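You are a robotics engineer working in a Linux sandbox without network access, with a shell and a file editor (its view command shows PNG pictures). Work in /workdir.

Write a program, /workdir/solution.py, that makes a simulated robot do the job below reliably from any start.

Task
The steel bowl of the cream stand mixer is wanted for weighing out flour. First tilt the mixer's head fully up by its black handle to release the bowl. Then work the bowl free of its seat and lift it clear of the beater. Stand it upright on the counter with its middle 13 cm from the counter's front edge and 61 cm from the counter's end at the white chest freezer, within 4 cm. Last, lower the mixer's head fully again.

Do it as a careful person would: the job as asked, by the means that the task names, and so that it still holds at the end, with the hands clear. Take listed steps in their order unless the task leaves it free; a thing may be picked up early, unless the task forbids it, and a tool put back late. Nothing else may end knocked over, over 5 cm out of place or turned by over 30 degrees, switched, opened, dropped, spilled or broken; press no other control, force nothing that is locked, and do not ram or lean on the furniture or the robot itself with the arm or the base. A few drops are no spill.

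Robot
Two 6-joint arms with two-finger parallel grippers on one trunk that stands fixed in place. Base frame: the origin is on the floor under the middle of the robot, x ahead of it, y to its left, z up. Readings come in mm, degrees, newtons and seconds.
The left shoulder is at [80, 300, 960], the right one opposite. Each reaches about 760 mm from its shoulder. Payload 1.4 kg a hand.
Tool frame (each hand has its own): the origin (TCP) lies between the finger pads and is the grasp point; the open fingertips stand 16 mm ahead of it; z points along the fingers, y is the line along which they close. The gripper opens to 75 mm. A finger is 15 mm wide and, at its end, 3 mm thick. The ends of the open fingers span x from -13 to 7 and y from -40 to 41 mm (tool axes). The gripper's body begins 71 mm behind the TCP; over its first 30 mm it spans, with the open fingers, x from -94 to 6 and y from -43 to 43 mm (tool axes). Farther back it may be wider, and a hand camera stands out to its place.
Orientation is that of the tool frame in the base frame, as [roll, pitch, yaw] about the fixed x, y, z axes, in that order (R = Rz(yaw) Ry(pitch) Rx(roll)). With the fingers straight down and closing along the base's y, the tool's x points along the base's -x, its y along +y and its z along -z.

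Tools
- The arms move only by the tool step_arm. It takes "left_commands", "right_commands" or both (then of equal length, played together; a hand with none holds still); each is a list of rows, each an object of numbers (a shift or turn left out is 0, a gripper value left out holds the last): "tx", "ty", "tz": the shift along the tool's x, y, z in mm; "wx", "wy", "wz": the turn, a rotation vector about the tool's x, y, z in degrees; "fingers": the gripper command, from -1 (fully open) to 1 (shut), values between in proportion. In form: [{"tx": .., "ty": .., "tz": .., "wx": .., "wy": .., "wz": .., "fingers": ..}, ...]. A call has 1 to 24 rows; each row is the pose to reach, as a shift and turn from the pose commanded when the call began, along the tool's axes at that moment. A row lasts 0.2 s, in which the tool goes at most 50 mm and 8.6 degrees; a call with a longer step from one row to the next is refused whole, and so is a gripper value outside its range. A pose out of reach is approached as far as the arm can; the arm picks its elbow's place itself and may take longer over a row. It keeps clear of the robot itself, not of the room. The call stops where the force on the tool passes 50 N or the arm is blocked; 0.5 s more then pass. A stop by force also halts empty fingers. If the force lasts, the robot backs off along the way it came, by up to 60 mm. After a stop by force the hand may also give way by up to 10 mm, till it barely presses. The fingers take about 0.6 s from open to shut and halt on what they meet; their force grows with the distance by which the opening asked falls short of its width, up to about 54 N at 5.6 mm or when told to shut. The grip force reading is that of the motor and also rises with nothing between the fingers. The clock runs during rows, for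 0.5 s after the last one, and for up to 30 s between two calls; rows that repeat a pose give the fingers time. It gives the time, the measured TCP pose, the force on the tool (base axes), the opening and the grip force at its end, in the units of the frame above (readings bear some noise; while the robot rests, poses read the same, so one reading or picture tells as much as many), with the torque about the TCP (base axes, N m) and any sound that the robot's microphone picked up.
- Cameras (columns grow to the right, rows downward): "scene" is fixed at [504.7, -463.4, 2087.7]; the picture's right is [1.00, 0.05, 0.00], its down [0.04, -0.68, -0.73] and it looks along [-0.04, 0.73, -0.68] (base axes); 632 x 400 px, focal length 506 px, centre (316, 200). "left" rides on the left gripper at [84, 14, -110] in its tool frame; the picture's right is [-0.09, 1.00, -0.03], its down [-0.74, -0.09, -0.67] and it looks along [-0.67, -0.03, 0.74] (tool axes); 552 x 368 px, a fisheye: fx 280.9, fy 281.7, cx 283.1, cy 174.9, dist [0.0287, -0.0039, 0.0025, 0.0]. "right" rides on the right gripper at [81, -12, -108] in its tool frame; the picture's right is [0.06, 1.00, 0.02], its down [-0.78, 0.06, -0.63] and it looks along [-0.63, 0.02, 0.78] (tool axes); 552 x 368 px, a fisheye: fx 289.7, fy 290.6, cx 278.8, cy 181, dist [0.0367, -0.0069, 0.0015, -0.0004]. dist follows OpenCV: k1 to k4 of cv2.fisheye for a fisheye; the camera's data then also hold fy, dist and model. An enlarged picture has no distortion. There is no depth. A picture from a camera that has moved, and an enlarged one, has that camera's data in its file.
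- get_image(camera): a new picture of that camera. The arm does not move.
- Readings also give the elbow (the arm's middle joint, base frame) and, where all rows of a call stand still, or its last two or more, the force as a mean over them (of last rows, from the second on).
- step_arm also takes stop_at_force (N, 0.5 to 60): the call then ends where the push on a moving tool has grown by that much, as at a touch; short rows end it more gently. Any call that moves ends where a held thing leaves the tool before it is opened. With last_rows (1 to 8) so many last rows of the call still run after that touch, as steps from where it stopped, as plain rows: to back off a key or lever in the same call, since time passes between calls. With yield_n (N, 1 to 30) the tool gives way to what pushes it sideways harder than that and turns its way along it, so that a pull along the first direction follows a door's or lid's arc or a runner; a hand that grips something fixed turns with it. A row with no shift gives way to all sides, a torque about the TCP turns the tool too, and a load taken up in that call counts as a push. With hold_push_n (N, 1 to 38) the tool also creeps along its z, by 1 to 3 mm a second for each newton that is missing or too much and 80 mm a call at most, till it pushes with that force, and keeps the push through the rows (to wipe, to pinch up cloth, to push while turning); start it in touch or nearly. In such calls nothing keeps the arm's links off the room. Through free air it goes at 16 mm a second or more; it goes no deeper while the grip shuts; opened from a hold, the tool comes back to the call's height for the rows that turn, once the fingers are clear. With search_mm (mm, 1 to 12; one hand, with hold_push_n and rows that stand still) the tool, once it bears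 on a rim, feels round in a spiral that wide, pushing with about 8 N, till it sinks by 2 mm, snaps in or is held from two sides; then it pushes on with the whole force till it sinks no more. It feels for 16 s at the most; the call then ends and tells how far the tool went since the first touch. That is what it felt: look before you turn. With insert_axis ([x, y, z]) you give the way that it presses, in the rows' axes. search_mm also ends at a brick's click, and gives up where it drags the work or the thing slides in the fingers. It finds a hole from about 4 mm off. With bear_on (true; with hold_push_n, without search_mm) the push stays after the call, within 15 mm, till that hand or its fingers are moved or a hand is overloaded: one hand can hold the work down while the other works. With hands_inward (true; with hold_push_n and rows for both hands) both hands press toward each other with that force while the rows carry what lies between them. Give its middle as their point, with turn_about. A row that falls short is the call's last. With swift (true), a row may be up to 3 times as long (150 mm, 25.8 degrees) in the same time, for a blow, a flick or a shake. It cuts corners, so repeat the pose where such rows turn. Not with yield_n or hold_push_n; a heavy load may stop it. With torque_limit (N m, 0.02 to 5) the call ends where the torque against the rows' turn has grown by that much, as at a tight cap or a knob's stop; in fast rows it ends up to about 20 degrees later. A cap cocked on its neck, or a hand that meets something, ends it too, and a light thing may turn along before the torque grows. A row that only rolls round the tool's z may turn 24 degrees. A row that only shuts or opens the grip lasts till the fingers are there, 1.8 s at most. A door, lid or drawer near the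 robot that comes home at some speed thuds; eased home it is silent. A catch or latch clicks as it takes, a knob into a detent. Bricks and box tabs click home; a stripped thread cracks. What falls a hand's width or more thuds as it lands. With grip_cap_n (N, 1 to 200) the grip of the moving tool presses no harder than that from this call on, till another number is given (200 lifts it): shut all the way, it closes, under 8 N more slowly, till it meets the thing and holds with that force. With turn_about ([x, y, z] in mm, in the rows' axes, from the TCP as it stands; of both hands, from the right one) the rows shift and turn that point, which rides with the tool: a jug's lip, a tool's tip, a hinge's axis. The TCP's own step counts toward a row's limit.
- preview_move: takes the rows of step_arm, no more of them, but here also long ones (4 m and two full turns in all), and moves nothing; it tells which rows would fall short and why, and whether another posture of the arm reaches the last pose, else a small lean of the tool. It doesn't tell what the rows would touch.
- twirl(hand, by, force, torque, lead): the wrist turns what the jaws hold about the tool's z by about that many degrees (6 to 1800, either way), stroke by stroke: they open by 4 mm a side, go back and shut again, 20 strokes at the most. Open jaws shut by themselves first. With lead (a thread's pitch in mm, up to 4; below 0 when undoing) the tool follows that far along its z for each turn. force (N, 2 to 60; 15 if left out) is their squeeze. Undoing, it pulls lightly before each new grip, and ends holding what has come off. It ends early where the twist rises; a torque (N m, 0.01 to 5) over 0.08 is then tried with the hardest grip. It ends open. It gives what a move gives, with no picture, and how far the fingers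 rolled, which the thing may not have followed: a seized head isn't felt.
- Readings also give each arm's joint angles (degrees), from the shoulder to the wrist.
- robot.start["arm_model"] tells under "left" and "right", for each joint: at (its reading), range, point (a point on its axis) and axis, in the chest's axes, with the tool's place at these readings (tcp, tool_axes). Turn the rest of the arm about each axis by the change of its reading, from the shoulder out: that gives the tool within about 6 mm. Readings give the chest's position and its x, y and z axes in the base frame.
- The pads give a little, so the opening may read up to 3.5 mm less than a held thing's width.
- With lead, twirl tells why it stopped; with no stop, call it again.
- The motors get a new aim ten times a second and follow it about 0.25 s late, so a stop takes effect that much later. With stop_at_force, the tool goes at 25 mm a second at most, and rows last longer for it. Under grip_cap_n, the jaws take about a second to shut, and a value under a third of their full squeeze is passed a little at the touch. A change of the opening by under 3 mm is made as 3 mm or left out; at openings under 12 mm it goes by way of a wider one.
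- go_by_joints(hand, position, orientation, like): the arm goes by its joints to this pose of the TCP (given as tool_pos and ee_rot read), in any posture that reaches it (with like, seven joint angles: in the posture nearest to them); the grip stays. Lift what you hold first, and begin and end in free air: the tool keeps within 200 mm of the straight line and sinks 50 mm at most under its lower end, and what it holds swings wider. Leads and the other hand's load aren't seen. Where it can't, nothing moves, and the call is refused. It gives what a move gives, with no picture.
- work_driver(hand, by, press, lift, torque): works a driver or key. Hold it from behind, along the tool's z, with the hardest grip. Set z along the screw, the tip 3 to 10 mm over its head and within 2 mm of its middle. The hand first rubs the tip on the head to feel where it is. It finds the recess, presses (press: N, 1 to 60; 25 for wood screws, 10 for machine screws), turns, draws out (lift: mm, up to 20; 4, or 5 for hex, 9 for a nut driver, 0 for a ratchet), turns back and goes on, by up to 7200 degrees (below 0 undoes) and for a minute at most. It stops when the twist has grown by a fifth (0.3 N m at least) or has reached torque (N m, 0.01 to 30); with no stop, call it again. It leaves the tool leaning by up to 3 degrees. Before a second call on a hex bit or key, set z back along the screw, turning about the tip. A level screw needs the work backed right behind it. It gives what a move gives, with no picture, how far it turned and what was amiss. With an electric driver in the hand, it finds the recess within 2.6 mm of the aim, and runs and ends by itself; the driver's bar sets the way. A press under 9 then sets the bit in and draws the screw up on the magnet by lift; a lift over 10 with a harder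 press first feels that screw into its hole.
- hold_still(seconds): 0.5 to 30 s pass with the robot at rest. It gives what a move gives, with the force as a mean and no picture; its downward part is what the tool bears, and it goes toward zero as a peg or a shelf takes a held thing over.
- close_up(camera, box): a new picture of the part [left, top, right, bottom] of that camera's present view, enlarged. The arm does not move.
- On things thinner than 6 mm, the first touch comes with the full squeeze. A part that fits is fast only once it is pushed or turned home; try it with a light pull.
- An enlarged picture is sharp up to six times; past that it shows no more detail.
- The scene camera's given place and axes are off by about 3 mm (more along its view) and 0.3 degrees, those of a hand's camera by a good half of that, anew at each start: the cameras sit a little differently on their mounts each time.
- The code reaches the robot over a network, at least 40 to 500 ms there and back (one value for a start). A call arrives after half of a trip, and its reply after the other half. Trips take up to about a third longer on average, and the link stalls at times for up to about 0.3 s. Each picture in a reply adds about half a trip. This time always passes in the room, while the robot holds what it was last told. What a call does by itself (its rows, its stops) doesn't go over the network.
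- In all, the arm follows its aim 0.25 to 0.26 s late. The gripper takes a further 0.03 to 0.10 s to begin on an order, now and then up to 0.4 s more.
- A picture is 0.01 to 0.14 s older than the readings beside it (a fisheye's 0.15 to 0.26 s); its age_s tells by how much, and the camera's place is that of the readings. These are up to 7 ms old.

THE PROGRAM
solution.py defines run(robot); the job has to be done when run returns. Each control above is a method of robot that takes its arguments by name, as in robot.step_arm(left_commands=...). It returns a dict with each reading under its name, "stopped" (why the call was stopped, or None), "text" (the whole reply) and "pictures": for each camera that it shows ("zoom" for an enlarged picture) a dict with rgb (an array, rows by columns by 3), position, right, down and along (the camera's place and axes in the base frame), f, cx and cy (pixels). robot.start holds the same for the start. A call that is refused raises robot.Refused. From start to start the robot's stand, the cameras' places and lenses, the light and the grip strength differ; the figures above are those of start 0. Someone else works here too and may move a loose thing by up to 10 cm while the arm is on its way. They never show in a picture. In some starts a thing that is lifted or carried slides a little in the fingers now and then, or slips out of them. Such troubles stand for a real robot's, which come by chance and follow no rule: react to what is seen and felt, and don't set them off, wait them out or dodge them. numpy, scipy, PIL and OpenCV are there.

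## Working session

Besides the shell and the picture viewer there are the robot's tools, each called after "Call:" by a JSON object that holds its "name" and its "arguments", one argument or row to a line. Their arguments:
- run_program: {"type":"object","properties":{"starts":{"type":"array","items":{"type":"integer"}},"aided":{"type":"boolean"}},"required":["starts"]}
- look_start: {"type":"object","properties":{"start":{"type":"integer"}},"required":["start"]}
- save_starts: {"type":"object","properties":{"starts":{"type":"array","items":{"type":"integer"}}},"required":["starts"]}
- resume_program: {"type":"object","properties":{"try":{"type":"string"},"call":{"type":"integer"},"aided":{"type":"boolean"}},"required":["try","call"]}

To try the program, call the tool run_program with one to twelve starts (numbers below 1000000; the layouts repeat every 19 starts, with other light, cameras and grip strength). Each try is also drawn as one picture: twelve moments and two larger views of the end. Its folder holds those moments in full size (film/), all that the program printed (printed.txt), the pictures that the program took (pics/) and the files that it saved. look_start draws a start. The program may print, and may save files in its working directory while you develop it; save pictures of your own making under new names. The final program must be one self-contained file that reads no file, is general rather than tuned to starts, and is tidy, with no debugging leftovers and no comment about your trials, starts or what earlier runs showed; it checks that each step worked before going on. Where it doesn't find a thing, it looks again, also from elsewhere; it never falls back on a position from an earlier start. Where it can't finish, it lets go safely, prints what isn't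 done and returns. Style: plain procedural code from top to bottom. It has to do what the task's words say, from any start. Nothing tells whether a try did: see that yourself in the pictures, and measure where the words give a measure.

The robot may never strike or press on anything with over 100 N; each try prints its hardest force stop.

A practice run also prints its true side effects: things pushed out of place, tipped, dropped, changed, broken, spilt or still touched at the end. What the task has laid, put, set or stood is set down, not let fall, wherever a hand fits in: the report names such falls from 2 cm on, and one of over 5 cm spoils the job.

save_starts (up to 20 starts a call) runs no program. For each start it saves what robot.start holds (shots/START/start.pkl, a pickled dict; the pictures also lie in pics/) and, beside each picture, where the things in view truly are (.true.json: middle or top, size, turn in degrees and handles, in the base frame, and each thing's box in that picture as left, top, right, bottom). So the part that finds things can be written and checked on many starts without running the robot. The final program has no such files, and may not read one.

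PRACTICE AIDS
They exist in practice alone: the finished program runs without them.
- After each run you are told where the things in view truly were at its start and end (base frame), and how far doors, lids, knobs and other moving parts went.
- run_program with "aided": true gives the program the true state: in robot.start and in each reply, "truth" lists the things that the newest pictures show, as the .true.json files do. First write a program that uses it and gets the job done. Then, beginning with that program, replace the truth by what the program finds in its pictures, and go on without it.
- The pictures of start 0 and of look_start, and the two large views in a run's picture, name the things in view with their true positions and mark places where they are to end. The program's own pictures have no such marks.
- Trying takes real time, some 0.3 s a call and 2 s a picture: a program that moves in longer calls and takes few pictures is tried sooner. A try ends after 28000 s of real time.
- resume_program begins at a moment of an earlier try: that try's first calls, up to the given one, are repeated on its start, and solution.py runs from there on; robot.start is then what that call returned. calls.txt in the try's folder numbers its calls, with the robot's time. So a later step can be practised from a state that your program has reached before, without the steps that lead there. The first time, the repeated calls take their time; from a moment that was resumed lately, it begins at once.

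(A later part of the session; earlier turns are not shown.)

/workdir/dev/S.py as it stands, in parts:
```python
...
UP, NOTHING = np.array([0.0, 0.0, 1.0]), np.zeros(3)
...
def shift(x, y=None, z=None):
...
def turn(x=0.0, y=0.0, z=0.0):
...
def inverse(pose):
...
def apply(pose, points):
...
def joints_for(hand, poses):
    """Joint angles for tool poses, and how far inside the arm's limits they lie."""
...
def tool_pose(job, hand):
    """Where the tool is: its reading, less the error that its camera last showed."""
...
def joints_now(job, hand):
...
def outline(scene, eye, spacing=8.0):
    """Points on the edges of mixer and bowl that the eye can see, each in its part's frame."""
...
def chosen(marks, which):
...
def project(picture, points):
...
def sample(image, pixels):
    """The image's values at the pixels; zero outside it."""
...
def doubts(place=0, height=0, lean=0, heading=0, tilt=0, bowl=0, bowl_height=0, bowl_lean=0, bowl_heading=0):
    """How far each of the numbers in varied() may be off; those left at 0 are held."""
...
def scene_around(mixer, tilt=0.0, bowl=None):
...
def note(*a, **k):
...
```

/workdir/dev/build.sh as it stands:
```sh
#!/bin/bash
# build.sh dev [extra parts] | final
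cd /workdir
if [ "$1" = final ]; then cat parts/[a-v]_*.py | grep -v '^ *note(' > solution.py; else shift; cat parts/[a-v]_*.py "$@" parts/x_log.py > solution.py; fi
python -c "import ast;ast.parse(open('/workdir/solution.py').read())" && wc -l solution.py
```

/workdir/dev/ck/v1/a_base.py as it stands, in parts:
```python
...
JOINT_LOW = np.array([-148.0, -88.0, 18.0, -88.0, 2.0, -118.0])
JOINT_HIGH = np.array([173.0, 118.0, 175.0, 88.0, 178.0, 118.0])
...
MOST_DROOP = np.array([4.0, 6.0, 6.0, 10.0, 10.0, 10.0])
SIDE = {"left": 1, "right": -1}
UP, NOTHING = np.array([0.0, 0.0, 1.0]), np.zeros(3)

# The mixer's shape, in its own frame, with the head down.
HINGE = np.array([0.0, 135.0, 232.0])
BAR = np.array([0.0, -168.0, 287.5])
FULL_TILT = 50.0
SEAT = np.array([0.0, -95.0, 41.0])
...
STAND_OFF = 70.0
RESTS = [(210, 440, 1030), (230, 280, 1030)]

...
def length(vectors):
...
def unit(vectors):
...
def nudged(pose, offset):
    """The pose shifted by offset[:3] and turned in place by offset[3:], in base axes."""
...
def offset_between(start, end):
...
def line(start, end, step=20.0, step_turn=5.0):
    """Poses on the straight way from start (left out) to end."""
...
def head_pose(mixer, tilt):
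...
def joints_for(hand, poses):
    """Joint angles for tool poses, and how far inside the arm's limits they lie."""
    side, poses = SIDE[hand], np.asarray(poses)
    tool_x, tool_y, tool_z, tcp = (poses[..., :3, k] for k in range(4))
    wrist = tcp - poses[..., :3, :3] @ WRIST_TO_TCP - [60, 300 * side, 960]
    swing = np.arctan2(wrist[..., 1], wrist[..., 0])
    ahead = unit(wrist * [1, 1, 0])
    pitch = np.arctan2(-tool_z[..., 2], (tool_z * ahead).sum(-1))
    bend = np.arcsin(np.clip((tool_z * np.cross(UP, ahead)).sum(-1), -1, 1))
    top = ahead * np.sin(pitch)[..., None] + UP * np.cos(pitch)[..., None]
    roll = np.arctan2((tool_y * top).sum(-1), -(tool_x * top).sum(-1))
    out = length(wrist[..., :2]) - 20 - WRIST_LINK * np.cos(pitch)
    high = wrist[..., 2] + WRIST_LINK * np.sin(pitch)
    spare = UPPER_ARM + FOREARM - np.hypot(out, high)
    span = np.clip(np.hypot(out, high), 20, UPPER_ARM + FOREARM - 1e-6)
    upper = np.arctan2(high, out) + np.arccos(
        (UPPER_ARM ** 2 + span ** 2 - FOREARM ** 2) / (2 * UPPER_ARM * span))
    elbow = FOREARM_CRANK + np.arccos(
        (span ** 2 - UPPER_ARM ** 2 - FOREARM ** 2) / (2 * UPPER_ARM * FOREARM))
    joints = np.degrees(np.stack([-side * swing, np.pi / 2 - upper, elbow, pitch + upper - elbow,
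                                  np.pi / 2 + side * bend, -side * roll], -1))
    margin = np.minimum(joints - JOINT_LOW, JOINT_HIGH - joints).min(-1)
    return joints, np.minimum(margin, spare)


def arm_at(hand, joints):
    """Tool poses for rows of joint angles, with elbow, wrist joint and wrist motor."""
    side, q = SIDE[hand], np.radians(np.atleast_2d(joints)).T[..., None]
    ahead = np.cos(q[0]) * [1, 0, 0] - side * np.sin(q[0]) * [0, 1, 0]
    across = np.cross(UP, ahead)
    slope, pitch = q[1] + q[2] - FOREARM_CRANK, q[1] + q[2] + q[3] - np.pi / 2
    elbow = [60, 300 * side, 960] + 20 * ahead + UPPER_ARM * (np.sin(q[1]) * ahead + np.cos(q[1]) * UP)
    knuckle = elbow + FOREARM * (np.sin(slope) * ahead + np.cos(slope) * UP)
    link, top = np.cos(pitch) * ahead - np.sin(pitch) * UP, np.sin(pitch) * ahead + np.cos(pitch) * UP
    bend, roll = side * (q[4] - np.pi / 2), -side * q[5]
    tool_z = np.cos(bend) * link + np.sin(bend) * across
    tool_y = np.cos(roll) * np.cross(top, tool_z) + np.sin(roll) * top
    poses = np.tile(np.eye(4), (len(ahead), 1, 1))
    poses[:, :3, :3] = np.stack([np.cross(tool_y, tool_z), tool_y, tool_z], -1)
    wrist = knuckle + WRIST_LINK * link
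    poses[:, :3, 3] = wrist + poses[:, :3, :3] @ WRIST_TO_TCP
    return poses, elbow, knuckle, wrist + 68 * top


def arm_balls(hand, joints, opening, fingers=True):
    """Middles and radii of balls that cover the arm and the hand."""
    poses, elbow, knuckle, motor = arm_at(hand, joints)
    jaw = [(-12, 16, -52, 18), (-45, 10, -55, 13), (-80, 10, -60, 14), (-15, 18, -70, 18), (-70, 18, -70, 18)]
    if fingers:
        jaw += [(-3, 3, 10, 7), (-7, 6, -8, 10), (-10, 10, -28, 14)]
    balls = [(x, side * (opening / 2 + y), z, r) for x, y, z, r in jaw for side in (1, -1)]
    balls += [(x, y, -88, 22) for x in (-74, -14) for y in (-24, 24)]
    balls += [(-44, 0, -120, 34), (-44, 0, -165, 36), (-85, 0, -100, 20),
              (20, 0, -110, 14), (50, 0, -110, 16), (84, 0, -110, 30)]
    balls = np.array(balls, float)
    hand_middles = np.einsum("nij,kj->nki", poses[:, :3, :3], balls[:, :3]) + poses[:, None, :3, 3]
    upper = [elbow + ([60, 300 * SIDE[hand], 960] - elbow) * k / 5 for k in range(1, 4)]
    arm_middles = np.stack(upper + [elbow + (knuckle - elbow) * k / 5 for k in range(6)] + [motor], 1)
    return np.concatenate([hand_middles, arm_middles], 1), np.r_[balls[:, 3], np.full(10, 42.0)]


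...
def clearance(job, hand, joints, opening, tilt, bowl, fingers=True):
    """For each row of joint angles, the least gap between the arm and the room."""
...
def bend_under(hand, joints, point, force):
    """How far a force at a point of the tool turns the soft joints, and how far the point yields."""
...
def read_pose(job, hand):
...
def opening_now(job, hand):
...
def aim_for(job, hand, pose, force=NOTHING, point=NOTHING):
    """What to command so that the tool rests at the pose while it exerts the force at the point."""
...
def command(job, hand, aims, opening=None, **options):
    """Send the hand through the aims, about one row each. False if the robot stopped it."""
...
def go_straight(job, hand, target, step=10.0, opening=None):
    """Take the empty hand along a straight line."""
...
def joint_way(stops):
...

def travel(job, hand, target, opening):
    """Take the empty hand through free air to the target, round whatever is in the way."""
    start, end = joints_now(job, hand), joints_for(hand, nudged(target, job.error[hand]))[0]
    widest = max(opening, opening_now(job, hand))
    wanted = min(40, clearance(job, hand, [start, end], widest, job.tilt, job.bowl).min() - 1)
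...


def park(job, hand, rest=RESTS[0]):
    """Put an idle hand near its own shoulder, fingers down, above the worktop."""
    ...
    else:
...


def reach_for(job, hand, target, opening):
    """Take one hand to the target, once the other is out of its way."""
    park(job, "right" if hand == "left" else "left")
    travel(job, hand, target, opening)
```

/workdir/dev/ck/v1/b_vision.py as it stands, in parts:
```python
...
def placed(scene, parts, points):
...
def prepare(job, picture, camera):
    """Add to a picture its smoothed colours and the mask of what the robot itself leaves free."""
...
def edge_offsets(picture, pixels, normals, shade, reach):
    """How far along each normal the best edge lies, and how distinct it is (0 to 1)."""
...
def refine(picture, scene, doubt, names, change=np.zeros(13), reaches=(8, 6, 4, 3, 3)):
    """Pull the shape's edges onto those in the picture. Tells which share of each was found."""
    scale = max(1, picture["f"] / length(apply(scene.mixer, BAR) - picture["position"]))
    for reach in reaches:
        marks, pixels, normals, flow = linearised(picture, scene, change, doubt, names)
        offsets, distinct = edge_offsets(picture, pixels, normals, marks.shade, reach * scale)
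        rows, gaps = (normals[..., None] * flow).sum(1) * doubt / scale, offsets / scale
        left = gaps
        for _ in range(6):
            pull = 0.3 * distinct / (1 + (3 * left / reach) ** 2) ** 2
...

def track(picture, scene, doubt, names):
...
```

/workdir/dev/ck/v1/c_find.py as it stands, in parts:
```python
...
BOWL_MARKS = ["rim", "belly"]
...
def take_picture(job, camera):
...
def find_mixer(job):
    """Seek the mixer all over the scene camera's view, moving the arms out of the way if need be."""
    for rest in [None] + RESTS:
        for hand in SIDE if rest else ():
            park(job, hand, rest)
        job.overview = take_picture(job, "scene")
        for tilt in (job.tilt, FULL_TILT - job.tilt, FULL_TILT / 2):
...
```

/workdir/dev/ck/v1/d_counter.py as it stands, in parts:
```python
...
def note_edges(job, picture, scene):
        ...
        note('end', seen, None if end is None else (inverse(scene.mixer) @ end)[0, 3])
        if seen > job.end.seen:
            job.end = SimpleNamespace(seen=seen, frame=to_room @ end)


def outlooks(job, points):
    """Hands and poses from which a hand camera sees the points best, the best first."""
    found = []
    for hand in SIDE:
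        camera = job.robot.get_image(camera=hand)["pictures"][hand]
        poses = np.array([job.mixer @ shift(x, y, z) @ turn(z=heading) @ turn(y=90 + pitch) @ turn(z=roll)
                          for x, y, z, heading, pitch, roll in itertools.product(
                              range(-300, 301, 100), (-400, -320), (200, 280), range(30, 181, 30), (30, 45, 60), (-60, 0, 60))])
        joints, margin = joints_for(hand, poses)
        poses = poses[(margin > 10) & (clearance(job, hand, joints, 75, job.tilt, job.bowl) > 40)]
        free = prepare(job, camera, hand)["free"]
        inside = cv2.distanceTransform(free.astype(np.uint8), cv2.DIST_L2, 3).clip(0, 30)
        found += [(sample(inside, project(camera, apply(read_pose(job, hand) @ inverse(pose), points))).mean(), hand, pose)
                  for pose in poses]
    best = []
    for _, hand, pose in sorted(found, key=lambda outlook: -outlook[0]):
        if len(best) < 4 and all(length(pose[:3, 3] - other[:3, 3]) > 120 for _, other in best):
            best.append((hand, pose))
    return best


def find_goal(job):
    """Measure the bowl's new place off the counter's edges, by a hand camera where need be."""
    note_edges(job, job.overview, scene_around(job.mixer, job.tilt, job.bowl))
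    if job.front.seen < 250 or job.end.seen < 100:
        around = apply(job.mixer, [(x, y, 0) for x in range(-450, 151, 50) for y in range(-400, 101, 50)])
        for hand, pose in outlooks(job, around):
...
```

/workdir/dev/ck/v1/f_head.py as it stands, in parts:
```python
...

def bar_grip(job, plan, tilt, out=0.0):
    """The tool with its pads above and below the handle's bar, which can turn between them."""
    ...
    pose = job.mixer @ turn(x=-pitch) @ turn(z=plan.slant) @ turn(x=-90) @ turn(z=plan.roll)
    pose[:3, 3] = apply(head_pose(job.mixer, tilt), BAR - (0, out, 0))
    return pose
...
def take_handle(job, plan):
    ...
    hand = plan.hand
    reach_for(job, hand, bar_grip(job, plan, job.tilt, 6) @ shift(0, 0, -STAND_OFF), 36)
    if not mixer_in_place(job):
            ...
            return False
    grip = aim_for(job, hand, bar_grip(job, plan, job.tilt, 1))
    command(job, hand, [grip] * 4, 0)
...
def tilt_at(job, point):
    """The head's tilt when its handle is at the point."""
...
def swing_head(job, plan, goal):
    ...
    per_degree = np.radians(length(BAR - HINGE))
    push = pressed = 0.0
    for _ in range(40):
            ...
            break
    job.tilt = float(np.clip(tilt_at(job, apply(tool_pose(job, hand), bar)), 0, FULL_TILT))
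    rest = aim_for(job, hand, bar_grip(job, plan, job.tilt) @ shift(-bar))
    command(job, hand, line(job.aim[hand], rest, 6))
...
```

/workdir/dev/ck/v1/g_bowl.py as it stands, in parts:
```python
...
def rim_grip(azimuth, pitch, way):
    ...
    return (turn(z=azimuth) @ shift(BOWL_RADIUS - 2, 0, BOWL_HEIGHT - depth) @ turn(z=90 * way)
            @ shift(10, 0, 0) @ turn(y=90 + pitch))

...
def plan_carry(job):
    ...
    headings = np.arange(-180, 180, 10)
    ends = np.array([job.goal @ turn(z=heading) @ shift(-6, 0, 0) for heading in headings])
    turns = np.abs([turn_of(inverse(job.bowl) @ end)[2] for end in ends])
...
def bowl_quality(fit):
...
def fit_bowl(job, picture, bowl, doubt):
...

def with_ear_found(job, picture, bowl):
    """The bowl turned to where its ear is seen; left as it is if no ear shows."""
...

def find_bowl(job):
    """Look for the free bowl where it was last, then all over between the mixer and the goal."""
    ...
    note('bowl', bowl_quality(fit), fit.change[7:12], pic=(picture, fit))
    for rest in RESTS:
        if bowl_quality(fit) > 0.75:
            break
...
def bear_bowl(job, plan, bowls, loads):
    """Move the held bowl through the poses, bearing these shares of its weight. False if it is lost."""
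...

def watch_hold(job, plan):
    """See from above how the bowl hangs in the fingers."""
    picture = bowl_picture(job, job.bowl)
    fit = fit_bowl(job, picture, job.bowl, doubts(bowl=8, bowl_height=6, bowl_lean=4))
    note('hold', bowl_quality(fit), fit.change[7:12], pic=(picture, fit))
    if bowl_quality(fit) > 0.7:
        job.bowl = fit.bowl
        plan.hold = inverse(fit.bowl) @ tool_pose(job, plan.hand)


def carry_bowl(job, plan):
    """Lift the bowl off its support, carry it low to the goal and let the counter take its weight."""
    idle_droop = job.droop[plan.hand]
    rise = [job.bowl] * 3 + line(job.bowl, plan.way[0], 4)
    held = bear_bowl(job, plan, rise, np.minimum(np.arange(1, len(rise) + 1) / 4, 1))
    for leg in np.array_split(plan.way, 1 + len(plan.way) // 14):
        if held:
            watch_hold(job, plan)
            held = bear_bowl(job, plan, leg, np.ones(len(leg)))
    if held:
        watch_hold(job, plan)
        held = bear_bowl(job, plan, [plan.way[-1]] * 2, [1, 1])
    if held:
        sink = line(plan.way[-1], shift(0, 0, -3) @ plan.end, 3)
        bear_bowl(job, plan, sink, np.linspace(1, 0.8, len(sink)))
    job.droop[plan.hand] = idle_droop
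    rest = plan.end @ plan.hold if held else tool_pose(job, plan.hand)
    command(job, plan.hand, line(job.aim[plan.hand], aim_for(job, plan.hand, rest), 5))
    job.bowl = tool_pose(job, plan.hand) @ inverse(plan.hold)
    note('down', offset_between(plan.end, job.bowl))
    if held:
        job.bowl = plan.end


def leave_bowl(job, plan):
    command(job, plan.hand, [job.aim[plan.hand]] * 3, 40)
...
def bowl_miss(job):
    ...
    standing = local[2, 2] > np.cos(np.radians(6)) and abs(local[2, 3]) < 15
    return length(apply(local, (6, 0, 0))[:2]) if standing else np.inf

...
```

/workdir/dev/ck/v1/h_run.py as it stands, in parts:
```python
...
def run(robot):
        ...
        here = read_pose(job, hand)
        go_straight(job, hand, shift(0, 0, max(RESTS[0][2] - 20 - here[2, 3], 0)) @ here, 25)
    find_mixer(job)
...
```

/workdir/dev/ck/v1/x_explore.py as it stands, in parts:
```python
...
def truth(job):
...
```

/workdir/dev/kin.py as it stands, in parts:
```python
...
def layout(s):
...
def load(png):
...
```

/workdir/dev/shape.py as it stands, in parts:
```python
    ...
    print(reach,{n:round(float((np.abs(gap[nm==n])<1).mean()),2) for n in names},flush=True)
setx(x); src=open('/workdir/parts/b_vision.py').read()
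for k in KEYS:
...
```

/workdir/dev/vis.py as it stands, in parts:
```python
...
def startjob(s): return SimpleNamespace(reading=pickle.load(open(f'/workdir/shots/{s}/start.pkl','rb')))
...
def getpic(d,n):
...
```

View /workdir/dev/t.png

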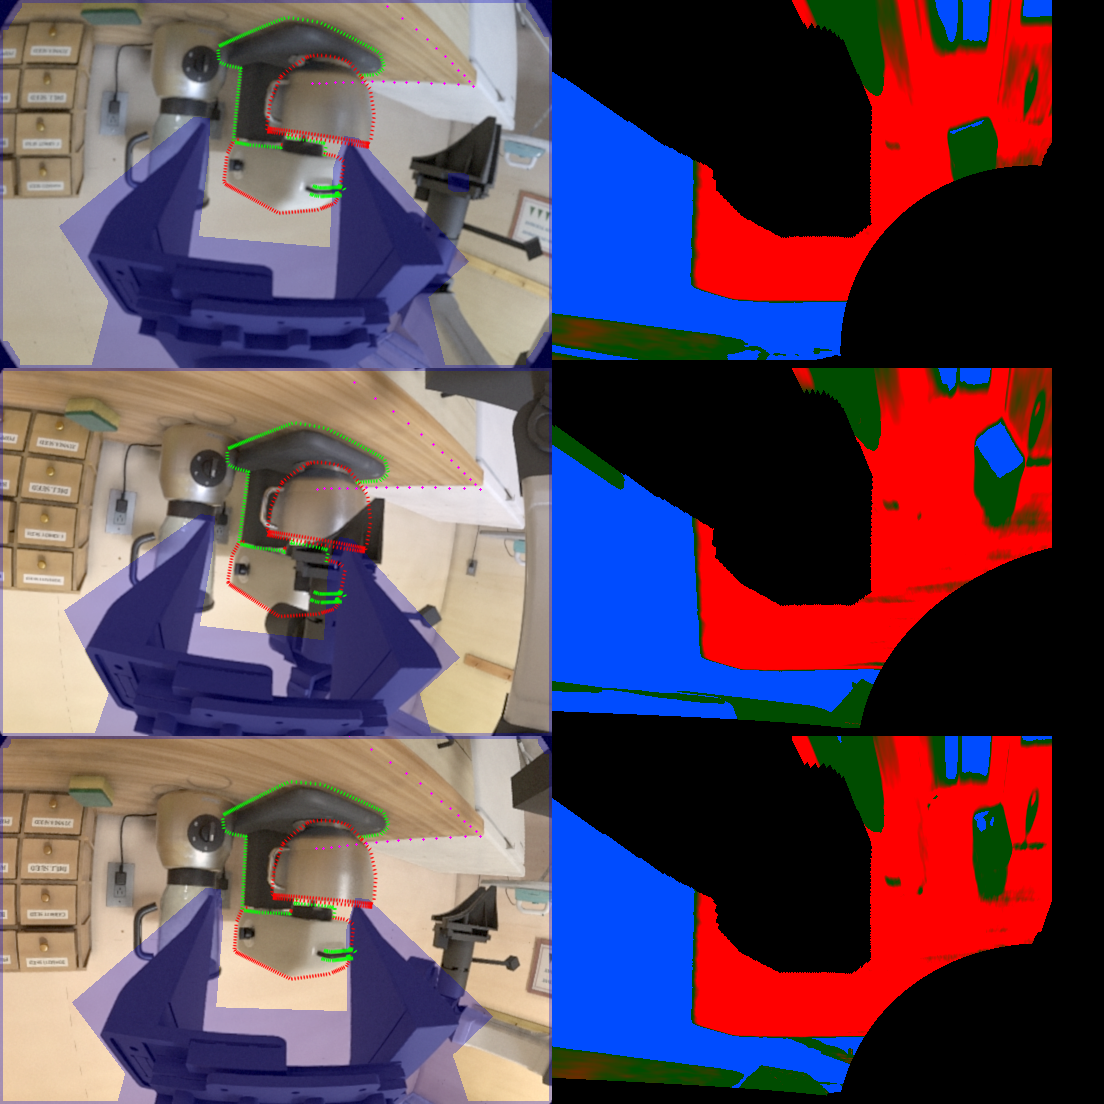

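```bash
cd /workdir && python - <<'EOF'
p='/workdir/parts/g_bowl.py'
s=open(p).read()
i=s.index('def with_ear_found'); j=s.index('def find_bowl')
s=s[:i]+'''def ear_evidence(job, picture, bowl):
    """Above zero if a shiny rod shows where this bowl would have its ear, below if none does."""
    marks = outline(scene_around(job.mixer, job.tilt, bowl), picture["position"])
    marks = chosen(marks, marks.name == "ear")
    pixels = project(picture, apply(bowl, marks.point[:, None] + np.arange(-12, 2.1, 0.7)[:, None] * marks.outward[:, None]))
    light = np.log(sample(picture["smooth"], pixels).mean(-1) + 25)
    ripple = np.abs(np.diff(light)).sum(1) - np.abs(light[:, 0] - light[:, -1])
    return np.sum((np.minimum(ripple / 0.7, 1) - 0.5) * (sample(picture["free"], pixels) > 0.99).all(1))


def with_ear_found(job, picture, bowl):
    """The bowl turned to where its ear is seen, or by as little as it takes for the ear to be hidden."""
    heading = max(range(-180, 180, 3), key=lambda turned: ear_evidence(job, picture, bowl @ turn(z=turned)) - abs(turned) / 15)
    note('ear', heading)
    return bowl @ turn(z=heading)


'''+s[j:]
open(p,'w').write(s)
EOF
cd dev && cat > t18.py <<'EOF'
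from vis import *
import time
for d in sorted(glob.glob('../runs/0[01][09]_start*')):
    N=[l.split() for l in open(d+'/notes.txt')]; out=d.split('start')[1]
    for n in [int(l[0]) for l in N if l[1]=='ear']:
        cam,job,pic=getpic(d,n); b=job.truth['mixer bowl']; B=shift(b['centre'])@turn(z=b['yaw'])@shift(-18.5,0,-75)
        B=fit_bowl(job,pic,B,doubts(bowl=10,bowl_height=6,bowl_lean=1)).bowl
        hs=np.arange(-180,180,3); t=time.time(); e=np.array([ear_evidence(job,pic,B@turn(z=h)) for h in hs]); far=np.abs(hs)>12
        out+=f' | true {e[~far].max():.0f} false {e[far].max():.0f} at {hs[far][e[far].argmax()]} -> {hs[(e-abs(hs)/15).argmax()]}'
    print(out,f'{time.time()-t:.1f}s')
EOF
python t18.py
```

```text
1 | true 33 false 6 at 99 -> 0 | true 0 false 11 at 141 -> 141 0.3s
4 | true 5 false 8 at 21 -> 21 | true 0 false 6 at 87 -> 0 0.3s
10 | true 35 false 0 at -180 -> 0 | true 1 false 1 at -165 -> 0 0.3s
13 | true 0 false 10 at 87 -> 87 0.3s
14 | true 16 false 8 at 51 -> 0 | true 0 false 7 at 93 -> 93 0.3s
18 | true 4 false 17 at 87 -> 87 | true -0 false 7 at 51 -> 51 0.3s
19 | true 0 false 4 at 105 -> 0 | true 17 false 6 at 129 -> 0 0.3s
2 | true 35 false 9 at 108 -> 0 | true 3 false 6 at -159 -> -3 0.3s
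26 | true 24 false 12 at 39 -> 0 | true 30 false 11 at 135 -> 0 | true 30 false 4 at 60 -> 0 0.3s
7 | true 3 false 6 at 63 -> 0 | true 0 false 4 at 54 -> 54 0.3s
```

```bash
cd /workdir && grep -E "carry|bear|hold|down|bowl [01]|shut|miss" runs/010_start26/notes.txt | cut -c1-150 | head -16; grep -E "swing|above" runs/010_start14/notes.txt | cut -c1-100
```

```text
21 shut 10.8 || head 0.0 bowl [535, 425, 1005] 0
39 bowl 0.99 [-1.09 -0.97 -0.06 -0.10 0.44] || head 50.0 bowl [535, 425, 1005] 0
39 carry left [50.0 -140 -1.00 -10.0 13.3] || head 50.0 bowl [535, 425, 1005] 0
47 shut 4.2 || head 50.0 bowl [547, 427, 1006] 2
48 bear [2.53 -2.63 3.6 -0.98 -0.44 0.32] [-0.25 0.80 -0.51 0.07 -0.12 0.09] 2.80 None || head 50.0 bowl [550, 430, 1005] 1
49 hold 1.11 [-0.68 7.0 -1.82 0.28 1.99] || head 50.0 bowl [550, 430, 1005] 1
51 bear [-1.56 0.75 0.41 0.27 0.26 0.07] [0.06 -0.51 0.06 -0.52 0.37 0.09] 2.80 None || head 50.0 bowl [462, 281, 1005] 1
52 hold 1.07 [1.86 4.4 0.47 0.29 -0.72] || head 50.0 bowl [462, 281, 1005] 1
54 bear [0.16 1.29 2.59 0.05 -0.30 0.02] [0.04 0.71 -0.69 -0.53 0.29 0.53] 2.80 None || head 50.0 bowl [468, 126, 965] 1
55 hold 1.09 [-0.38 -1.38 -0.54 -0.29 -1.18] || head 50.0 bowl [468, 126, 965] 1
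56 bear [3.8 -0.68 1.90 -0.09 -0.82 0.23] [0.04 0.71 -0.69 -0.53 0.29 0.53] 2.80 None || head 50.0 bowl [469, 126, 964] 1
57 bear [21.0 -7.8 20.9 -1.49 -3.7 0.53] [0.04 0.71 -0.69 -0.53 0.29 0.53] 2.80 None || head 50.0 bowl [484, 119, 967] 4
58 down [18.5 -5.8 16.0 -1.34 -3.2 0.47] || head 50.0 bowl [483, 120, 967] 4
61 bowl 1.10 [26.0 -10.2 0.39 -0.11 0.39] || head 50.0 bowl [483, 120, 964] 0
61 miss 31.1 || head 50.0 bowl [483, 120, 964] 0
61 carry left [50.0 -100 1.00 40.0 16.0] || head 50.0 bowl [483, 120, 964] 0
17 above 2.55 0.04 0.35 || head -0.0 bowl [306, 645, 1004] 0
24 swing -0.17 6.0 0.00 1.78 -9.9 || head 0.1 bowl [306, 645, 1004] 0
26 swing 4.4 15.4 0.00 1.78 -20.8 || head 0.1 bowl [311, 649, 1016] 3
28 swing 26.1 14.6 0.00 1.70 -14.7 || head 26.0 bowl [306, 645, 1004] 0
29 swing 39.0 13.4 0.00 0.97 -12.5 || head 39.4 bowl [306, 645, 1004] 0
30 swing 46.2 10.3 0.00 0.55 -10.2 || head 47.0 bowl [306, 645, 1004] 0
31 swing 49.1 7.7 0.00 0.37 -11.4 || head 49.9 bowl [306, 645, 1004] 0
32 swing 49.2 10.2 2.57 0.33 -16.8 || head 50.0 bowl [306, 645, 1004] 0
33 swing 49.3 13.1 5.4 0.37 -19.4 || head 50.0 bowl [306, 645, 1004] 0
37 above 2.49 3.4 49.6 || head 50.0 bowl [306, 645, 1004] 0
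68 above 2.32 1.34 49.8 || head 50.0 bowl [471, 350, 963] 0
76 swing 48.9 3.7 0.00 0.34 -11.5 || head 49.4 bowl [471, 350, 963] 0
77 swing 46.8 9.2 0.00 0.33 -11.3 || head 47.3 bowl [471, 350, 963] 0
78 swing 42.6 9.1 0.00 0.35 -7.5 || head 43.1 bowl [471, 350, 963] 0
79 swing 36.6 8.4 0.00 0.47 -7.9 || head 37.2 bowl [471, 350, 963] 0
80 swing 28.4 7.9 0.00 0.65 -4.7 || head 29.1 bowl [471, 350, 963] 0
81 swing 17.2 7.5 0.00 0.91 -4.1 || head 17.8 bowl [471, 350, 963] 0
82 swing 8.4 7.3 0.00 1.30 -3.9 || head 9.0 bowl [471, 350, 963] 0
83 swing -0.77 4.5 0.00 1.57 -1.43 || head -0.0 bowl [471, 350, 963] 0
84 swing -0.42 7.7 3.2 1.78 -13.5 || head -0.0 bowl [471, 350, 963] 0
85 swing -0.93 10.4 5.9 1.73 -15.1 || head -0.0 bowl [471, 350, 963] 0
89 above 2.69 0.48 0.37 || head -0.0 bowl [471, 350, 963] 0
```

```bash
cd /workdir && for d in runs/009_* runs/010_*; do echo -n "${d#*start}: "; grep swing $d/notes.txt | awk '{printf "%d:%.0f ", $3, $4}'; echo; done; cat > dev/t19.py <<'EOF'
from vis import *
L=pickle.load(open(sys.argv[1]+'/log.pkl','rb')); hand=sys.argv[2]
for i in range(int(sys.argv[3])-1,int(sys.argv[4])):
    name,k,r,j=L[i]
    if name!='step_arm': continue
    T={t['name']:t for t in r['truth']}; M=j['mixer']; job=SimpleNamespace(reading=r,**j)
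    aim=L[i+1][3]['aim'][hand]
    print(i+1,len(k[hand+'_commands']),'F',M[:3,:3].T@r[hand+'_ft_force'],'tcp',apply(inverse(M),tool_pose(job,hand)[:3,3]),'dq',joints_for(hand,aim)[0]-joints_now(job,hand),'droop',j['droop'][hand],T['stand mixer head']['now'],apply(inverse(M),T['stand mixer head']['pivot']),T['mixer bowl']['tilt'])
EOF
cd dev; python t19.py ../runs/010_start14 left 22 30
```

```text
1: 2:5 22:6 34:7 41:9 45:10 47:10 48:9 49:9 50:9 50:11 50:13 50:16 49:5 48:10 45:12 42:13 38:12 32:12 24:12 11:11 2:9 0:10 0:13 -1:15 
4: 6:2 24:3 35:4 42:4 45:5 48:4 49:3 49:3 50:4 50:7 50:10 49:3 48:8 46:11 43:11 39:11 35:10 27:10 17:9 6:7 0:6 0:9 0:11 
10: 4:3 23:4 34:5 40:6 43:6 46:6 48:6 49:6 49:6 50:6 50:9 50:12 49:5 48:10 46:12 44:13 41:13 38:13 33:12 25:10 12:7 0:4 0:6 0:9 
13: 0:6 19:7 33:8 40:9 45:9 48:8 49:7 50:7 50:8 50:11 50:14 
14: 0:6 4:15 26:15 39:13 46:10 49:8 49:10 49:13 48:4 46:9 42:9 36:8 28:8 17:8 8:7 0:4 0:8 0:10 
18: 0:6 20:6 33:6 40:6 45:6 47:5 49:3 49:3 50:5 50:8 50:11 49:4 48:11 46:14 44:14 40:14 36:13 30:13 20:11 8:9 0:7 0:10 -1:12 
19: 2:5 23:5 35:6 41:7 45:9 47:9 48:8 49:8 50:9 50:11 50:14 49:3 48:9 46:12 43:13 39:12 34:11 27:10 16:10 6:8 0:7 0:10 -1:13 
2: 6:2 24:4 36:4 42:5 46:6 48:5 49:5 49:8 49:10 49:3 46:6 41:6 35:7 26:7 13:6 4:4 0:5 0:8 0:11 
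26: 2:5 23:6 35:6 41:7 46:6 48:5 49:3 50:3 50:3 50:5 50:7 50:10 50:5 49:11 47:12 44:11 41:10 36:10 30:9 21:8 8:7 0:5 0:8 0:10 
7: 2:5 23:6 35:6 41:7 45:8 47:8 49:5 49:5 50:6 50:8 50:11 50:4 49:11 47:14 45:14 42:12 38:12 33:12 24:11 12:10 3:8 0:9 0:12 -1:14 
22 4 F [-1.7 -1.9 -1.5] tcp [  -0.5 -174.4  285.3] dq [ 0.3  0.1 -0.9 -0.2  0.4 -0.2] droop [ 0.2  0.  -0.6 -0.3  0.4 -0.5] -0.0 [ -0.1 129.5 233.4] 0
23 4 F [ -1.2 -11.5  -0.2] tcp [  -0.9 -173.8  287. ] dq [ 0.6  1.2 -1.  -1.   0.5 -0.2] droop [ 0.2  0.  -0.6 -0.3  0.4 -0.5] 0.0 [ -0.1 129.5 233.4] 0
24 13 F [  4.  -20.4  -6.4] tcp [  -1.  -172.   287.8] dq [  0.    1.7  -2.7 -11.8  -0.8   1. ] droop [ 0.2  0.  -0.6 -0.3  0.4 -0.5] 0.1 [ -0.1 129.5 233.4] 0
25 24 F [  3.2 -24.  -17.9] tcp [   0.6 -157.8  310.1] dq [  0.3   0.9  -5.5 -25.8  -0.9   0.8] droop [ 0.2  0.  -0.6 -0.3  0.4 -0.5] 0.1 [ -0.3 142.2 233.4] 3
26 1 F [  4.  -24.1 -16.8] tcp [   0.7 -157.7  310.1] dq [  0.3   0.9  -5.5 -25.8  -0.9   0.8] droop [ 0.2  0.  -0.6 -0.3  0.4 -0.5] 0.1 [ -0.3 142.2 233.4] 3
27 24 F [ -1.8  -3.1 -17.1] tcp [   5.  -121.5  418. ] dq [  0.3  -3.2  -5.4 -17.1   1.3  -1.9] droop [ 0.2  0.  -0.6 -0.3  0.4 -0.5] 26.0 [ -0.1 129.5 233.4] 0
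28 1 F [ -1.2  -1.3 -14.9] tcp [   5.  -121.5  418. ] dq [  0.3  -3.2  -5.4 -17.1   1.3  -1.9] droop [ 0.2  0.  -0.6 -0.3  0.4 -0.5] 26.0 [ -0.1 129.5 233.4] 0
29 14 F [ -1.   -5.3 -11.6] tcp [  3.8 -73.5 468.5] dq [  0.7  -1.7  -3.4 -13.4   0.   -1.4] droop [ 0.2  0.  -0.6 -0.3  0.4 -0.5] 39.4 [ -0.1 129.5 233.4] 0
30 8 F [-1.3 -6.1 -8.5] tcp [  2.8 -41.4 490.9] dq [ 0.7 -0.9 -2.2 -8.4 -0.7 -0.9] droop [ 0.2  0.  -0.6 -0.3  0.4 -0.5] 47.0 [ -0.1 129.5 233.4] 0
```

```bash
cd /workdir && python - <<'EOF'
def sub(p,a,b):
    p='/workdir/parts/'+p; s=open(p).read(); assert a in s,(p,a); open(p,'w').write(s.replace(a,b))
def between(p,a,b,new):
    p='/workdir/parts/'+p; s=open(p).read(); i=s.index(a); j=s.index(b,i) if b else len(s); open(p,'w').write(s[:i]+new+s[j:])
open('/workdir/dev/ed.py','w').write('''def sub(p,a,b):
    p='/workdir/parts/'+p; s=open(p).read(); assert a in s,(p,a); open(p,'w').write(s.replace(a,b))
def between(p,a,b,new):
    p='/workdir/parts/'+p; s=open(p).read(); i=s.index(a); j=s.index(b,i) if b else len(s); open(p,'w').write(s[:i]+new+s[j:])
''')
sub('b_vision.py','''    scale = max(1, picture["f"] / length(apply(scene.mixer, BAR) - picture["position"]))
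''','')
sub('b_vision.py','''        offsets, distinct = edge_offsets(picture, pixels, normals, marks.shade, reach * scale)
        rows, gaps = (normals[..., None] * flow).sum(1) * doubt / scale, offsets / scale
        left = gaps
''','''        scale = np.clip(picture["f"] / length(placed(scene, marks.part, marks.point) - picture["position"]), 1, 3)[:, None]
        gaps, distinct = edge_offsets(picture, pixels, normals * scale, marks.shade, reach)
        rows, left = (normals[..., None] * flow).sum(1) * doubt / scale, gaps
''')
sub('a_base.py','RESTS = [(210, 440, 1030), (230, 280, 1030)]','REST_HEIGHT = 1030.0')
between('a_base.py','def park(','def reach_for','''def park(job, hand, choice=0):
    """Put an idle hand beside its shoulder, fingers down, in the roomiest place or the next."""
    rests = [shift(60, 300 * SIDE[hand], 0) @ turn(z=swing * SIDE[hand]) @ shift(200, 0, REST_HEIGHT) @ turn(y=180)
             for swing in (45, 85, 5, -25)]
    if job.mixer is None:
        go_straight(job, hand, rests[choice], 25)
        return
    room = np.minimum(clearance(job, hand, joints_for(hand, rests)[0], 40, job.tilt, job.bowl), 100)
    rest = rests[np.argsort(-room, kind="stable")[choice]]
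    if length(offset_between(tool_pose(job, hand), rest)[:3]) > 50:
        travel(job, hand, rest, 40)


''')
sub('h_run.py','RESTS[0][2]','REST_HEIGHT')
sub('c_find.py','''    for rest in [None] + RESTS:
        for hand in SIDE if rest else ():
            park(job, hand, rest)
''','''    for attempt in range(3):
        for hand in SIDE if attempt else ():
            park(job, hand, attempt - 1)
''')
sub('g_bowl.py','''    for rest in RESTS:
''','''    for choice in range(2):
''')
sub('g_bowl.py','park(job, hand, rest)','park(job, hand, choice)')
between('d_counter.py','def outlooks','def find_goal','''def outlooks(job, points):
    """A few hands and poses from which a hand camera sees the mixer and the points sharply, the best first."""
    found, chance = [], np.random.default_rng(0)
    body = apply(job.mixer, list(itertools.product((-110, 110), (-160, 0, 160), (20, 200))))
    for hand in SIDE:
        picture = take_picture(job, hand)
        inside = cv2.distanceTransform(picture["free"].astype(np.uint8), cv2.DIST_L2, 3).clip(0, 25) / 25
        joints = chance.uniform((-110, -20, 50, -70, 30, -100), (35, 70, 150, 75, 150, 100), (6000, 6))
        poses = arm_at(hand, joints)[0][clearance(job, hand, joints, 75, job.tilt, job.bowl) > 60]
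        for pose in poses[SIDE[hand] * poses[:, 1, 3] > -100]:
            as_now = read_pose(job, hand) @ inverse(pose)
            rays = points - apply(inverse(as_now), picture["position"])
            sharpness = np.clip(-picture["f"] * rays[:, 2] / length(rays) ** 2, 0, 0.5)
            shown, mixer_shown = (sample(inside, project(picture, apply(as_now, these))) for these in (points, body))
            found.append(((shown * sharpness).mean() * mixer_shown.mean(), hand, pose))
    best = []
    for _, hand, pose in sorted(found, key=lambda outlook: -outlook[0]):
        if len(best) < 4 and all(length(pose[:3, 3] - other[:3, 3]) > 100 for _, other in best):
            best.append((hand, pose))
    return best


''')
sub('d_counter.py','range(-450, 151, 50) for y in range(-400, 101, 50)','range(-450, 101, 50) for y in range(-400, 1, 50)')
sub('d_counter.py','''        if seen > job.end.seen:
''','''        if seen > 0 and apply(inverse(end), picture["position"])[1] < -200:
            seen = min(seen, 50)  # From beyond the end, the cabinet's side can be taken for the top.
        if seen > job.end.seen:
''')
sub('f_head.py','bar_grip(job, plan, job.tilt, 6)','bar_grip(job, plan, job.tilt, True)')
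sub('f_head.py','bar_grip(job, plan, job.tilt, 1)','bar_grip(job, plan, job.tilt)')
sub('f_head.py','def bar_grip(job, plan, tilt, out=0.0):','def bar_grip(job, plan, tilt, opened=False):')
sub('f_head.py','BAR - (0, out, 0))','BAR - (0, 7 * opened * tilt / FULL_TILT, 0))')
between('f_head.py','    push = pressed = 0.0','    job.tilt = float(np.clip','''    push = pressed = progress = 0.0
    for _ in range(60):
        ahead = way * head_pose(job.mixer, job.tilt)[:3, :3] @ unit(np.cross(BAR - HINGE, (1, 0, 0)))
        softness = ahead @ bend_under(hand, joints_now(job, hand), bar, ahead)[1] / per_degree
        before, left = job.tilt, way * (goal - job.tilt)
        stride = max(min(left / 2, 2 * progress, 14 * softness, 6), min(3 * softness, 2))
        tilts = before + way * np.linspace(0, stride, int(stride) + 3)[1:]
        aims = [aim_for(job, hand, bar_grip(job, plan, tilt) @ shift(-bar), push * ahead, bar) for tilt in tilts]
        if not command(job, hand, aims + aims[-1:]) or opening_now(job, hand) < 5:
            break
        job.tilt = tilt_at(job, apply(tool_pose(job, hand), bar))
        progress = way * (job.tilt - before)
        harder = 2.7 if progress < 0.3 * stride else (stride - progress) / softness
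        push += harder
        pressed = max(pressed + harder, 0) if left < 2.5 else 0
        note('swing', job.tilt, push, pressed, softness, np.array(job.reading[hand + '_ft_force']) @ ahead)
        if pressed > 6 or way * (job.tilt - goal) > 1.5 or push > 36:
            break
''')
between('g_bowl.py','def with_ear_found','def find_bowl','''def with_ear_found(job, picture, bowl):
    """The bowl turned to where its ear is. It takes clear evidence to turn it far."""
    heading = max(range(-180, 180, 3),
                  key=lambda turned: ear_evidence(job, picture, bowl @ turn(z=turned)) - min(abs(turned) / 2, 22))
    note('ear', heading)
    return bowl @ turn(z=heading)


''')
between('g_bowl.py','def watch_hold','def leave_bowl','''def watch_hold(job, plan):
    """See with the hand's camera how the bowl hangs in the fingers."""
    picture, read = take_picture(job, plan.hand), read_pose(job, plan.hand)
    as_read = read @ inverse(tool_pose(job, plan.hand))
    scene, doubt = scene_around(as_read @ job.mixer, job.tilt, as_read @ job.bowl), doubts(bowl=6, bowl_height=8, bowl_lean=4)
    fit = max(track(picture, scene, doubt, BOWL_MARKS), refine(picture, scene, doubt, BOWL_MARKS), key=bowl_quality)
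    note('hold', bowl_quality(fit), fit.change[7:12], (inverse(as_read) @ fit.bowl @ shift(18.5, 0, 75))[:3, 3], pic=(picture, fit))
    if bowl_quality(fit) > 0.6:
        job.bowl, plan.hold = inverse(as_read) @ fit.bowl, inverse(fit.bowl) @ read


def carry_bowl(job, plan):
    """Lift the bowl off its support, carry it low to the goal and let the counter take its weight."""
    idle_droop = job.droop[plan.hand]
    rise = [job.bowl] * 3 + line(job.bowl, plan.way[0], 4)
    held = bear_bowl(job, plan, rise, np.minimum(np.arange(1, len(rise) + 1) / 4, 1))
    for leg in np.array_split(plan.way, 1 + len(plan.way) // 14):
        if held:
            watch_hold(job, plan)
            held = bear_bowl(job, plan, [leg[0], *leg], np.ones(len(leg) + 1))
    if held:
        watch_hold(job, plan)
        sink = [plan.way[-1]] * 2 + line(plan.way[-1], shift(0, 0, -2) @ plan.end, 3)
        held = bear_bowl(job, plan, sink, np.linspace(1, 0.9, len(sink)))
    job.droop[plan.hand] = idle_droop
    rest = aim_for(job, plan.hand, tool_pose(job, plan.hand))
    command(job, plan.hand, line(job.aim[plan.hand], rest, 5))
    job.bowl = tool_pose(job, plan.hand) @ inverse(plan.hold)
    note('down', offset_between(plan.end, job.bowl))
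    if held:
        job.bowl = plan.end


''')
sub('g_bowl.py','@ shift(10, 0, 0) @ turn(y=90 + pitch))','@ shift(14 - pitch / 5, 0, 0) @ turn(y=90 + pitch))')
sub('g_bowl.py','shift(-6, 0, 0)','shift(-9, 0, 0)')
sub('g_bowl.py','(6, 0, 0)','(9, 0, 0)')
EOF
dev/build.sh dev; cd dev; cat > t20.py <<'EOF'
from vis import *
import time
for s in (0,3,7,10,14,18):
    o,yaw=kin.layout(s); M=shift(o)@turn(z=yaw); job=startjob(s); job.mixer=M; job.bowl=M@shift(SEAT); job.tilt=0
    S.take_picture=lambda job,h:prepare(job,job.reading['pictures'][h],h)
    t=time.time(); O=outlooks(job,apply(M,[(x, y, 0) for x in range(-450, 101, 50) for y in range(-400, 1, 50)]))
    print(s,[(h[0],apply(inverse(M)@p,(84,0,-110)).round().tolist()) for h,p in O[:3]],joints_for(*O[0])[0].round(),f'{time.time()-t:.1f}')
EOF
python t20.py
```

```text
1178 solution.py
0 [('l', [-100.0, -405.0, 468.0]), ('l', [127.0, -410.0, 235.0]), ('l', [-329.0, -533.0, 202.0])] [-62. -20.  84.  51.  40.  83.] 0.8
3 [('l', [-268.0, -504.0, 345.0]), ('l', [-309.0, -428.0, 315.0]), ('r', [117.0, -314.0, 437.0])] [ 32. -12.  92.  73.  76.  85.] 0.8
7 [('l', [14.0, -665.0, 195.0]), ('l', [68.0, -478.0, 564.0]), ('l', [197.0, -301.0, 404.0])] [-105.  -18.  106.   72.   52.  -45.] 0.7
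10 [('r', [125.0, -421.0, 274.0]), ('r', [180.0, -286.0, 371.0]), ('l', [-493.0, -740.0, 460.0])] [ -5. -10.  84.  69.  87.  -4.] 0.8
14 [('l', [-59.0, -471.0, 196.0]), ('r', [641.0, -553.0, 454.0]), ('r', [690.0, -407.0, 364.0])] [-105.  -18.  106.   72.   52.  -45.] 0.7
18 [('l', [-204.0, -466.0, 483.0]), ('l', [-433.0, -286.0, 437.0]), ('l', [-345.0, -343.0, 415.0])] [  9. -19.  79.  70.  58.  95.] 0.8
```

```bash
cd /workdir/dev && python - <<'EOF'
from ed import *
between('d_counter.py','def outlooks','    best = []','''def camera_pose(place, along, right):
    along = unit(along)
    down = unit(np.cross(along, right))
    pose = shift(place)
    pose[:3, :3] = np.stack([np.cross(down, along), down, along], 1)
    return pose


def outlooks(job, points):
    """A few hands and poses from which a hand camera sees the mixer and the points sharply, the best first."""
    body = apply(job.mixer, list(itertools.product((-110, 110), (-160, 0, 160), (20, 200))))
    eyes = apply(job.mixer, list(itertools.product(range(-400, 401, 80), (-480, -400, -320, -240), (260, 350, 440))))
    middle = (2 * points.mean(0) + body.mean(0)) / 3
    views = np.array([camera_pose(eye, middle - eye, UP) @ turn(z=roll) @ turn(x=-15)
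                      for eye in eyes for roll in range(0, 360, 30)])
    found = []
    for hand in SIDE:
        picture = take_picture(job, hand)
        inside = cv2.distanceTransform(picture["free"].astype(np.uint8), cv2.DIST_L2, 3).clip(0, 25) / 25
        camera = camera_pose(picture["position"], picture["along"], picture["right"])
        poses = views @ inverse(camera) @ read_pose(job, hand)
        joints, margin = joints_for(hand, poses)
        usable = (margin > 10) & (clearance(job, hand, joints, 75, job.tilt, job.bowl) > 45)
        for view, pose in zip(views[usable], poses[usable]):
            rays = points - view[:3, 3]
            sharpness = np.minimum(-picture["f"] * rays[:, 2] / length(rays) ** 2, 0.5)
            shown, mixer_shown = (sample(inside, project(picture, apply(camera @ inverse(view), these)))
                                  for these in (points, body))
            own_side = np.clip(1 + SIDE[hand] * pose[1, 3] / 300, 0, 1)
            found.append(((shown * sharpness).mean() * mixer_shown.mean() * own_side, hand, pose))
''')
EOF
python t20.py; ./build.sh dev
```

```text
0 [('l', [-90.0, -408.0, 346.0]), ('l', [-172.0, -483.0, 254.0]), ('l', [88.0, -472.0, 267.0])] [ 20. -19. 120.  71. 154. -74.] 0.2
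3 [('l', [-329.0, -402.0, 440.0]), ('l', [-409.0, -482.0, 439.0]), ('r', [87.0, -391.0, 360.0])] [  65.   -8.   86.   52.  126. -104.] 0.2
7 [('l', [73.0, -490.0, 445.0]), ('l', [93.0, -402.0, 259.0]), ('l', [173.0, -481.0, 258.0])] [  26.  -44.  108.   73.  149. -104.] 0.2
10 [('r', [166.0, -475.0, 360.0]), ('r', [-8.0, -490.0, 261.0]), ('r', [163.0, -313.0, 360.0])] [-73. -53. 134.  72.  18.  96.] 0.2
14 [('l', [10.0, -401.0, 261.0]), ('l', [91.0, -480.0, 260.0]), ('l', [-169.0, -401.0, 265.0])] [-81. -15.  92.  70.  80.  -5.] 0.2
18 [('l', [-240.0, -401.0, 437.0]), ('l', [-399.0, -402.0, 437.0]), ('l', [-320.0, -480.0, 346.0])] [ 65. -10.  84.  74. 130. -89.] 0.2
1193 solution.py
```

```bash
cd /workdir/dev && python - <<'EOF'
from ed import *
sub('a_base.py','    return joints, np.minimum(margin, spare)','    return joints, np.min([margin, spare, length(wrist[..., :2]) - 70], 0)')
sub('a_base.py','''    upper = [elbow + ([60, 300 * SIDE[hand], 960] - elbow) * k / 5 for k in range(1, 4)]
    arm_middles = np.stack(upper + [elbow + (knuckle - elbow) * k / 5 for k in range(6)] + [motor], 1)
''','''    upper = [elbow + (SHOULDER[hand] - elbow) * k / 5 for k in range(1, 4)]
    arm_middles = np.stack([motor] + [knuckle + (elbow - knuckle) * k / 5 for k in range(6)] + upper, 1)
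''')
sub('a_base.py','WRIST_TO_TCP - [60, 300 * side, 960]','WRIST_TO_TCP - SHOULDER[hand]')
sub('a_base.py','elbow = [60, 300 * side, 960] +','elbow = SHOULDER[hand] +')
sub('a_base.py','SIDE = {"left": 1, "right": -1}\n','SIDE = {"left": 1, "right": -1}\nSHOULDER = {hand: np.array([60.0, 300.0 * side, 960.0]) for hand, side in SIDE.items()}\n')
sub('a_base.py','shift(60, 300 * SIDE[hand], 0)','shift(*SHOULDER[hand][:2], 0)')
between('a_base.py','def travel(','def park(','''def own_gap(job, hand, joints):
    """The least gap between the hand and the rest of the robot on a way through rows of joint angles."""
    middles, radii = arm_balls(hand, joints, 75)
    other = arm_balls(OTHER[hand], joints_now(job, OTHER[hand]), 75)[0][0]
    fixed = np.vstack([other, *SHOULDER.values()])
    body = np.concatenate([middles[:, -4:], np.broadcast_to(fixed, (len(middles), *fixed.shape))], 1)
    return (length(middles[:, :-9, None] - body[:, None]) - radii[:-9, None] - 42).min()


def free_way(job, hand, end, opening, chance):
    """Rows of joint angles from here to the end, bent as little as it takes to keep clear of things."""
    def gap(joints):
        return min(clearance(job, hand, joints, opening, job.tilt, job.bowl).min(), own_gap(job, hand, joints) + 20,
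                   joints_for(hand, arm_at(hand, joints)[0])[1].min() + 40)

    start = joints_now(job, hand)
    wanted = min(40, gap([start, end]) - 1)
    best_cost, best = np.inf, None
    for spread in np.linspace(0, 40, 250):
        vias = [np.clip(start + (end - start) * k / 3 + chance.normal(0, spread, 6), JOINT_LOW + 3, JOINT_HIGH - 3)
                for k in (1, 2)]
        way = joint_way([start, *vias, end])
        lack = max(0, wanted - gap(way))
        cost = length(np.diff(way, axis=0)).sum() + 20 * lack
        if cost < best_cost and lack < max(wanted - 12, 3):
            best_cost, best = cost, way
        if lack == 0:
            break
    return best


def travel(job, hand, target, opening):
    """Take the empty hand through free air to the target, round whatever is in the way."""
    end, chance = joints_for(hand, nudged(target, job.error[hand]))[0], np.random.default_rng(0)
    job.droop[hand] = np.zeros(6)
    for _ in range(3):
        way = free_way(job, hand, end, max(opening, opening_now(job, hand)), chance)
        if way is not None and command(job, hand, list(arm_at(hand, [*way, end])[0]), opening):
            return
    raise RuntimeError("the arm finds no free way")


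''')
sub('a_base.py','SHOULDER = {','OTHER = {"left": "right", "right": "left"}\nSHOULDER = {')
sub('a_base.py','park(job, "right" if hand == "left" else "left")','park(job, OTHER[hand])')
EOF
python t20.py; ./build.sh dev
```

```text
0 [('l', [-90.0, -408.0, 346.0]), ('l', [88.0, -472.0, 267.0]), ('l', [-246.0, -330.0, 343.0])] [ 20. -19. 120.  71. 154. -74.] 0.2
3 [('l', [-329.0, -402.0, 440.0]), ('l', [-409.0, -482.0, 439.0]), ('r', [87.0, -391.0, 360.0])] [  65.   -8.   86.   52.  126. -104.] 0.2
7 [('l', [73.0, -490.0, 445.0]), ('l', [93.0, -402.0, 259.0]), ('l', [173.0, -481.0, 258.0])] [  26.  -44.  108.   73.  149. -104.] 0.2
10 [('r', [-8.0, -490.0, 261.0]), ('r', [163.0, -313.0, 360.0]), ('r', [80.0, -395.0, 451.0])] [ 19.   1.  77.  75. 115.  40.] 0.2
14 [('l', [10.0, -401.0, 261.0]), ('l', [91.0, -480.0, 260.0]), ('l', [-169.0, -401.0, 265.0])] [-81. -15.  92.  70.  80.  -5.] 0.2
18 [('l', [-240.0, -401.0, 437.0]), ('l', [-399.0, -402.0, 437.0]), ('l', [-320.0, -480.0, 346.0])] [ 65. -10.  84.  74. 130. -89.] 0.2
1212 solution.py
```

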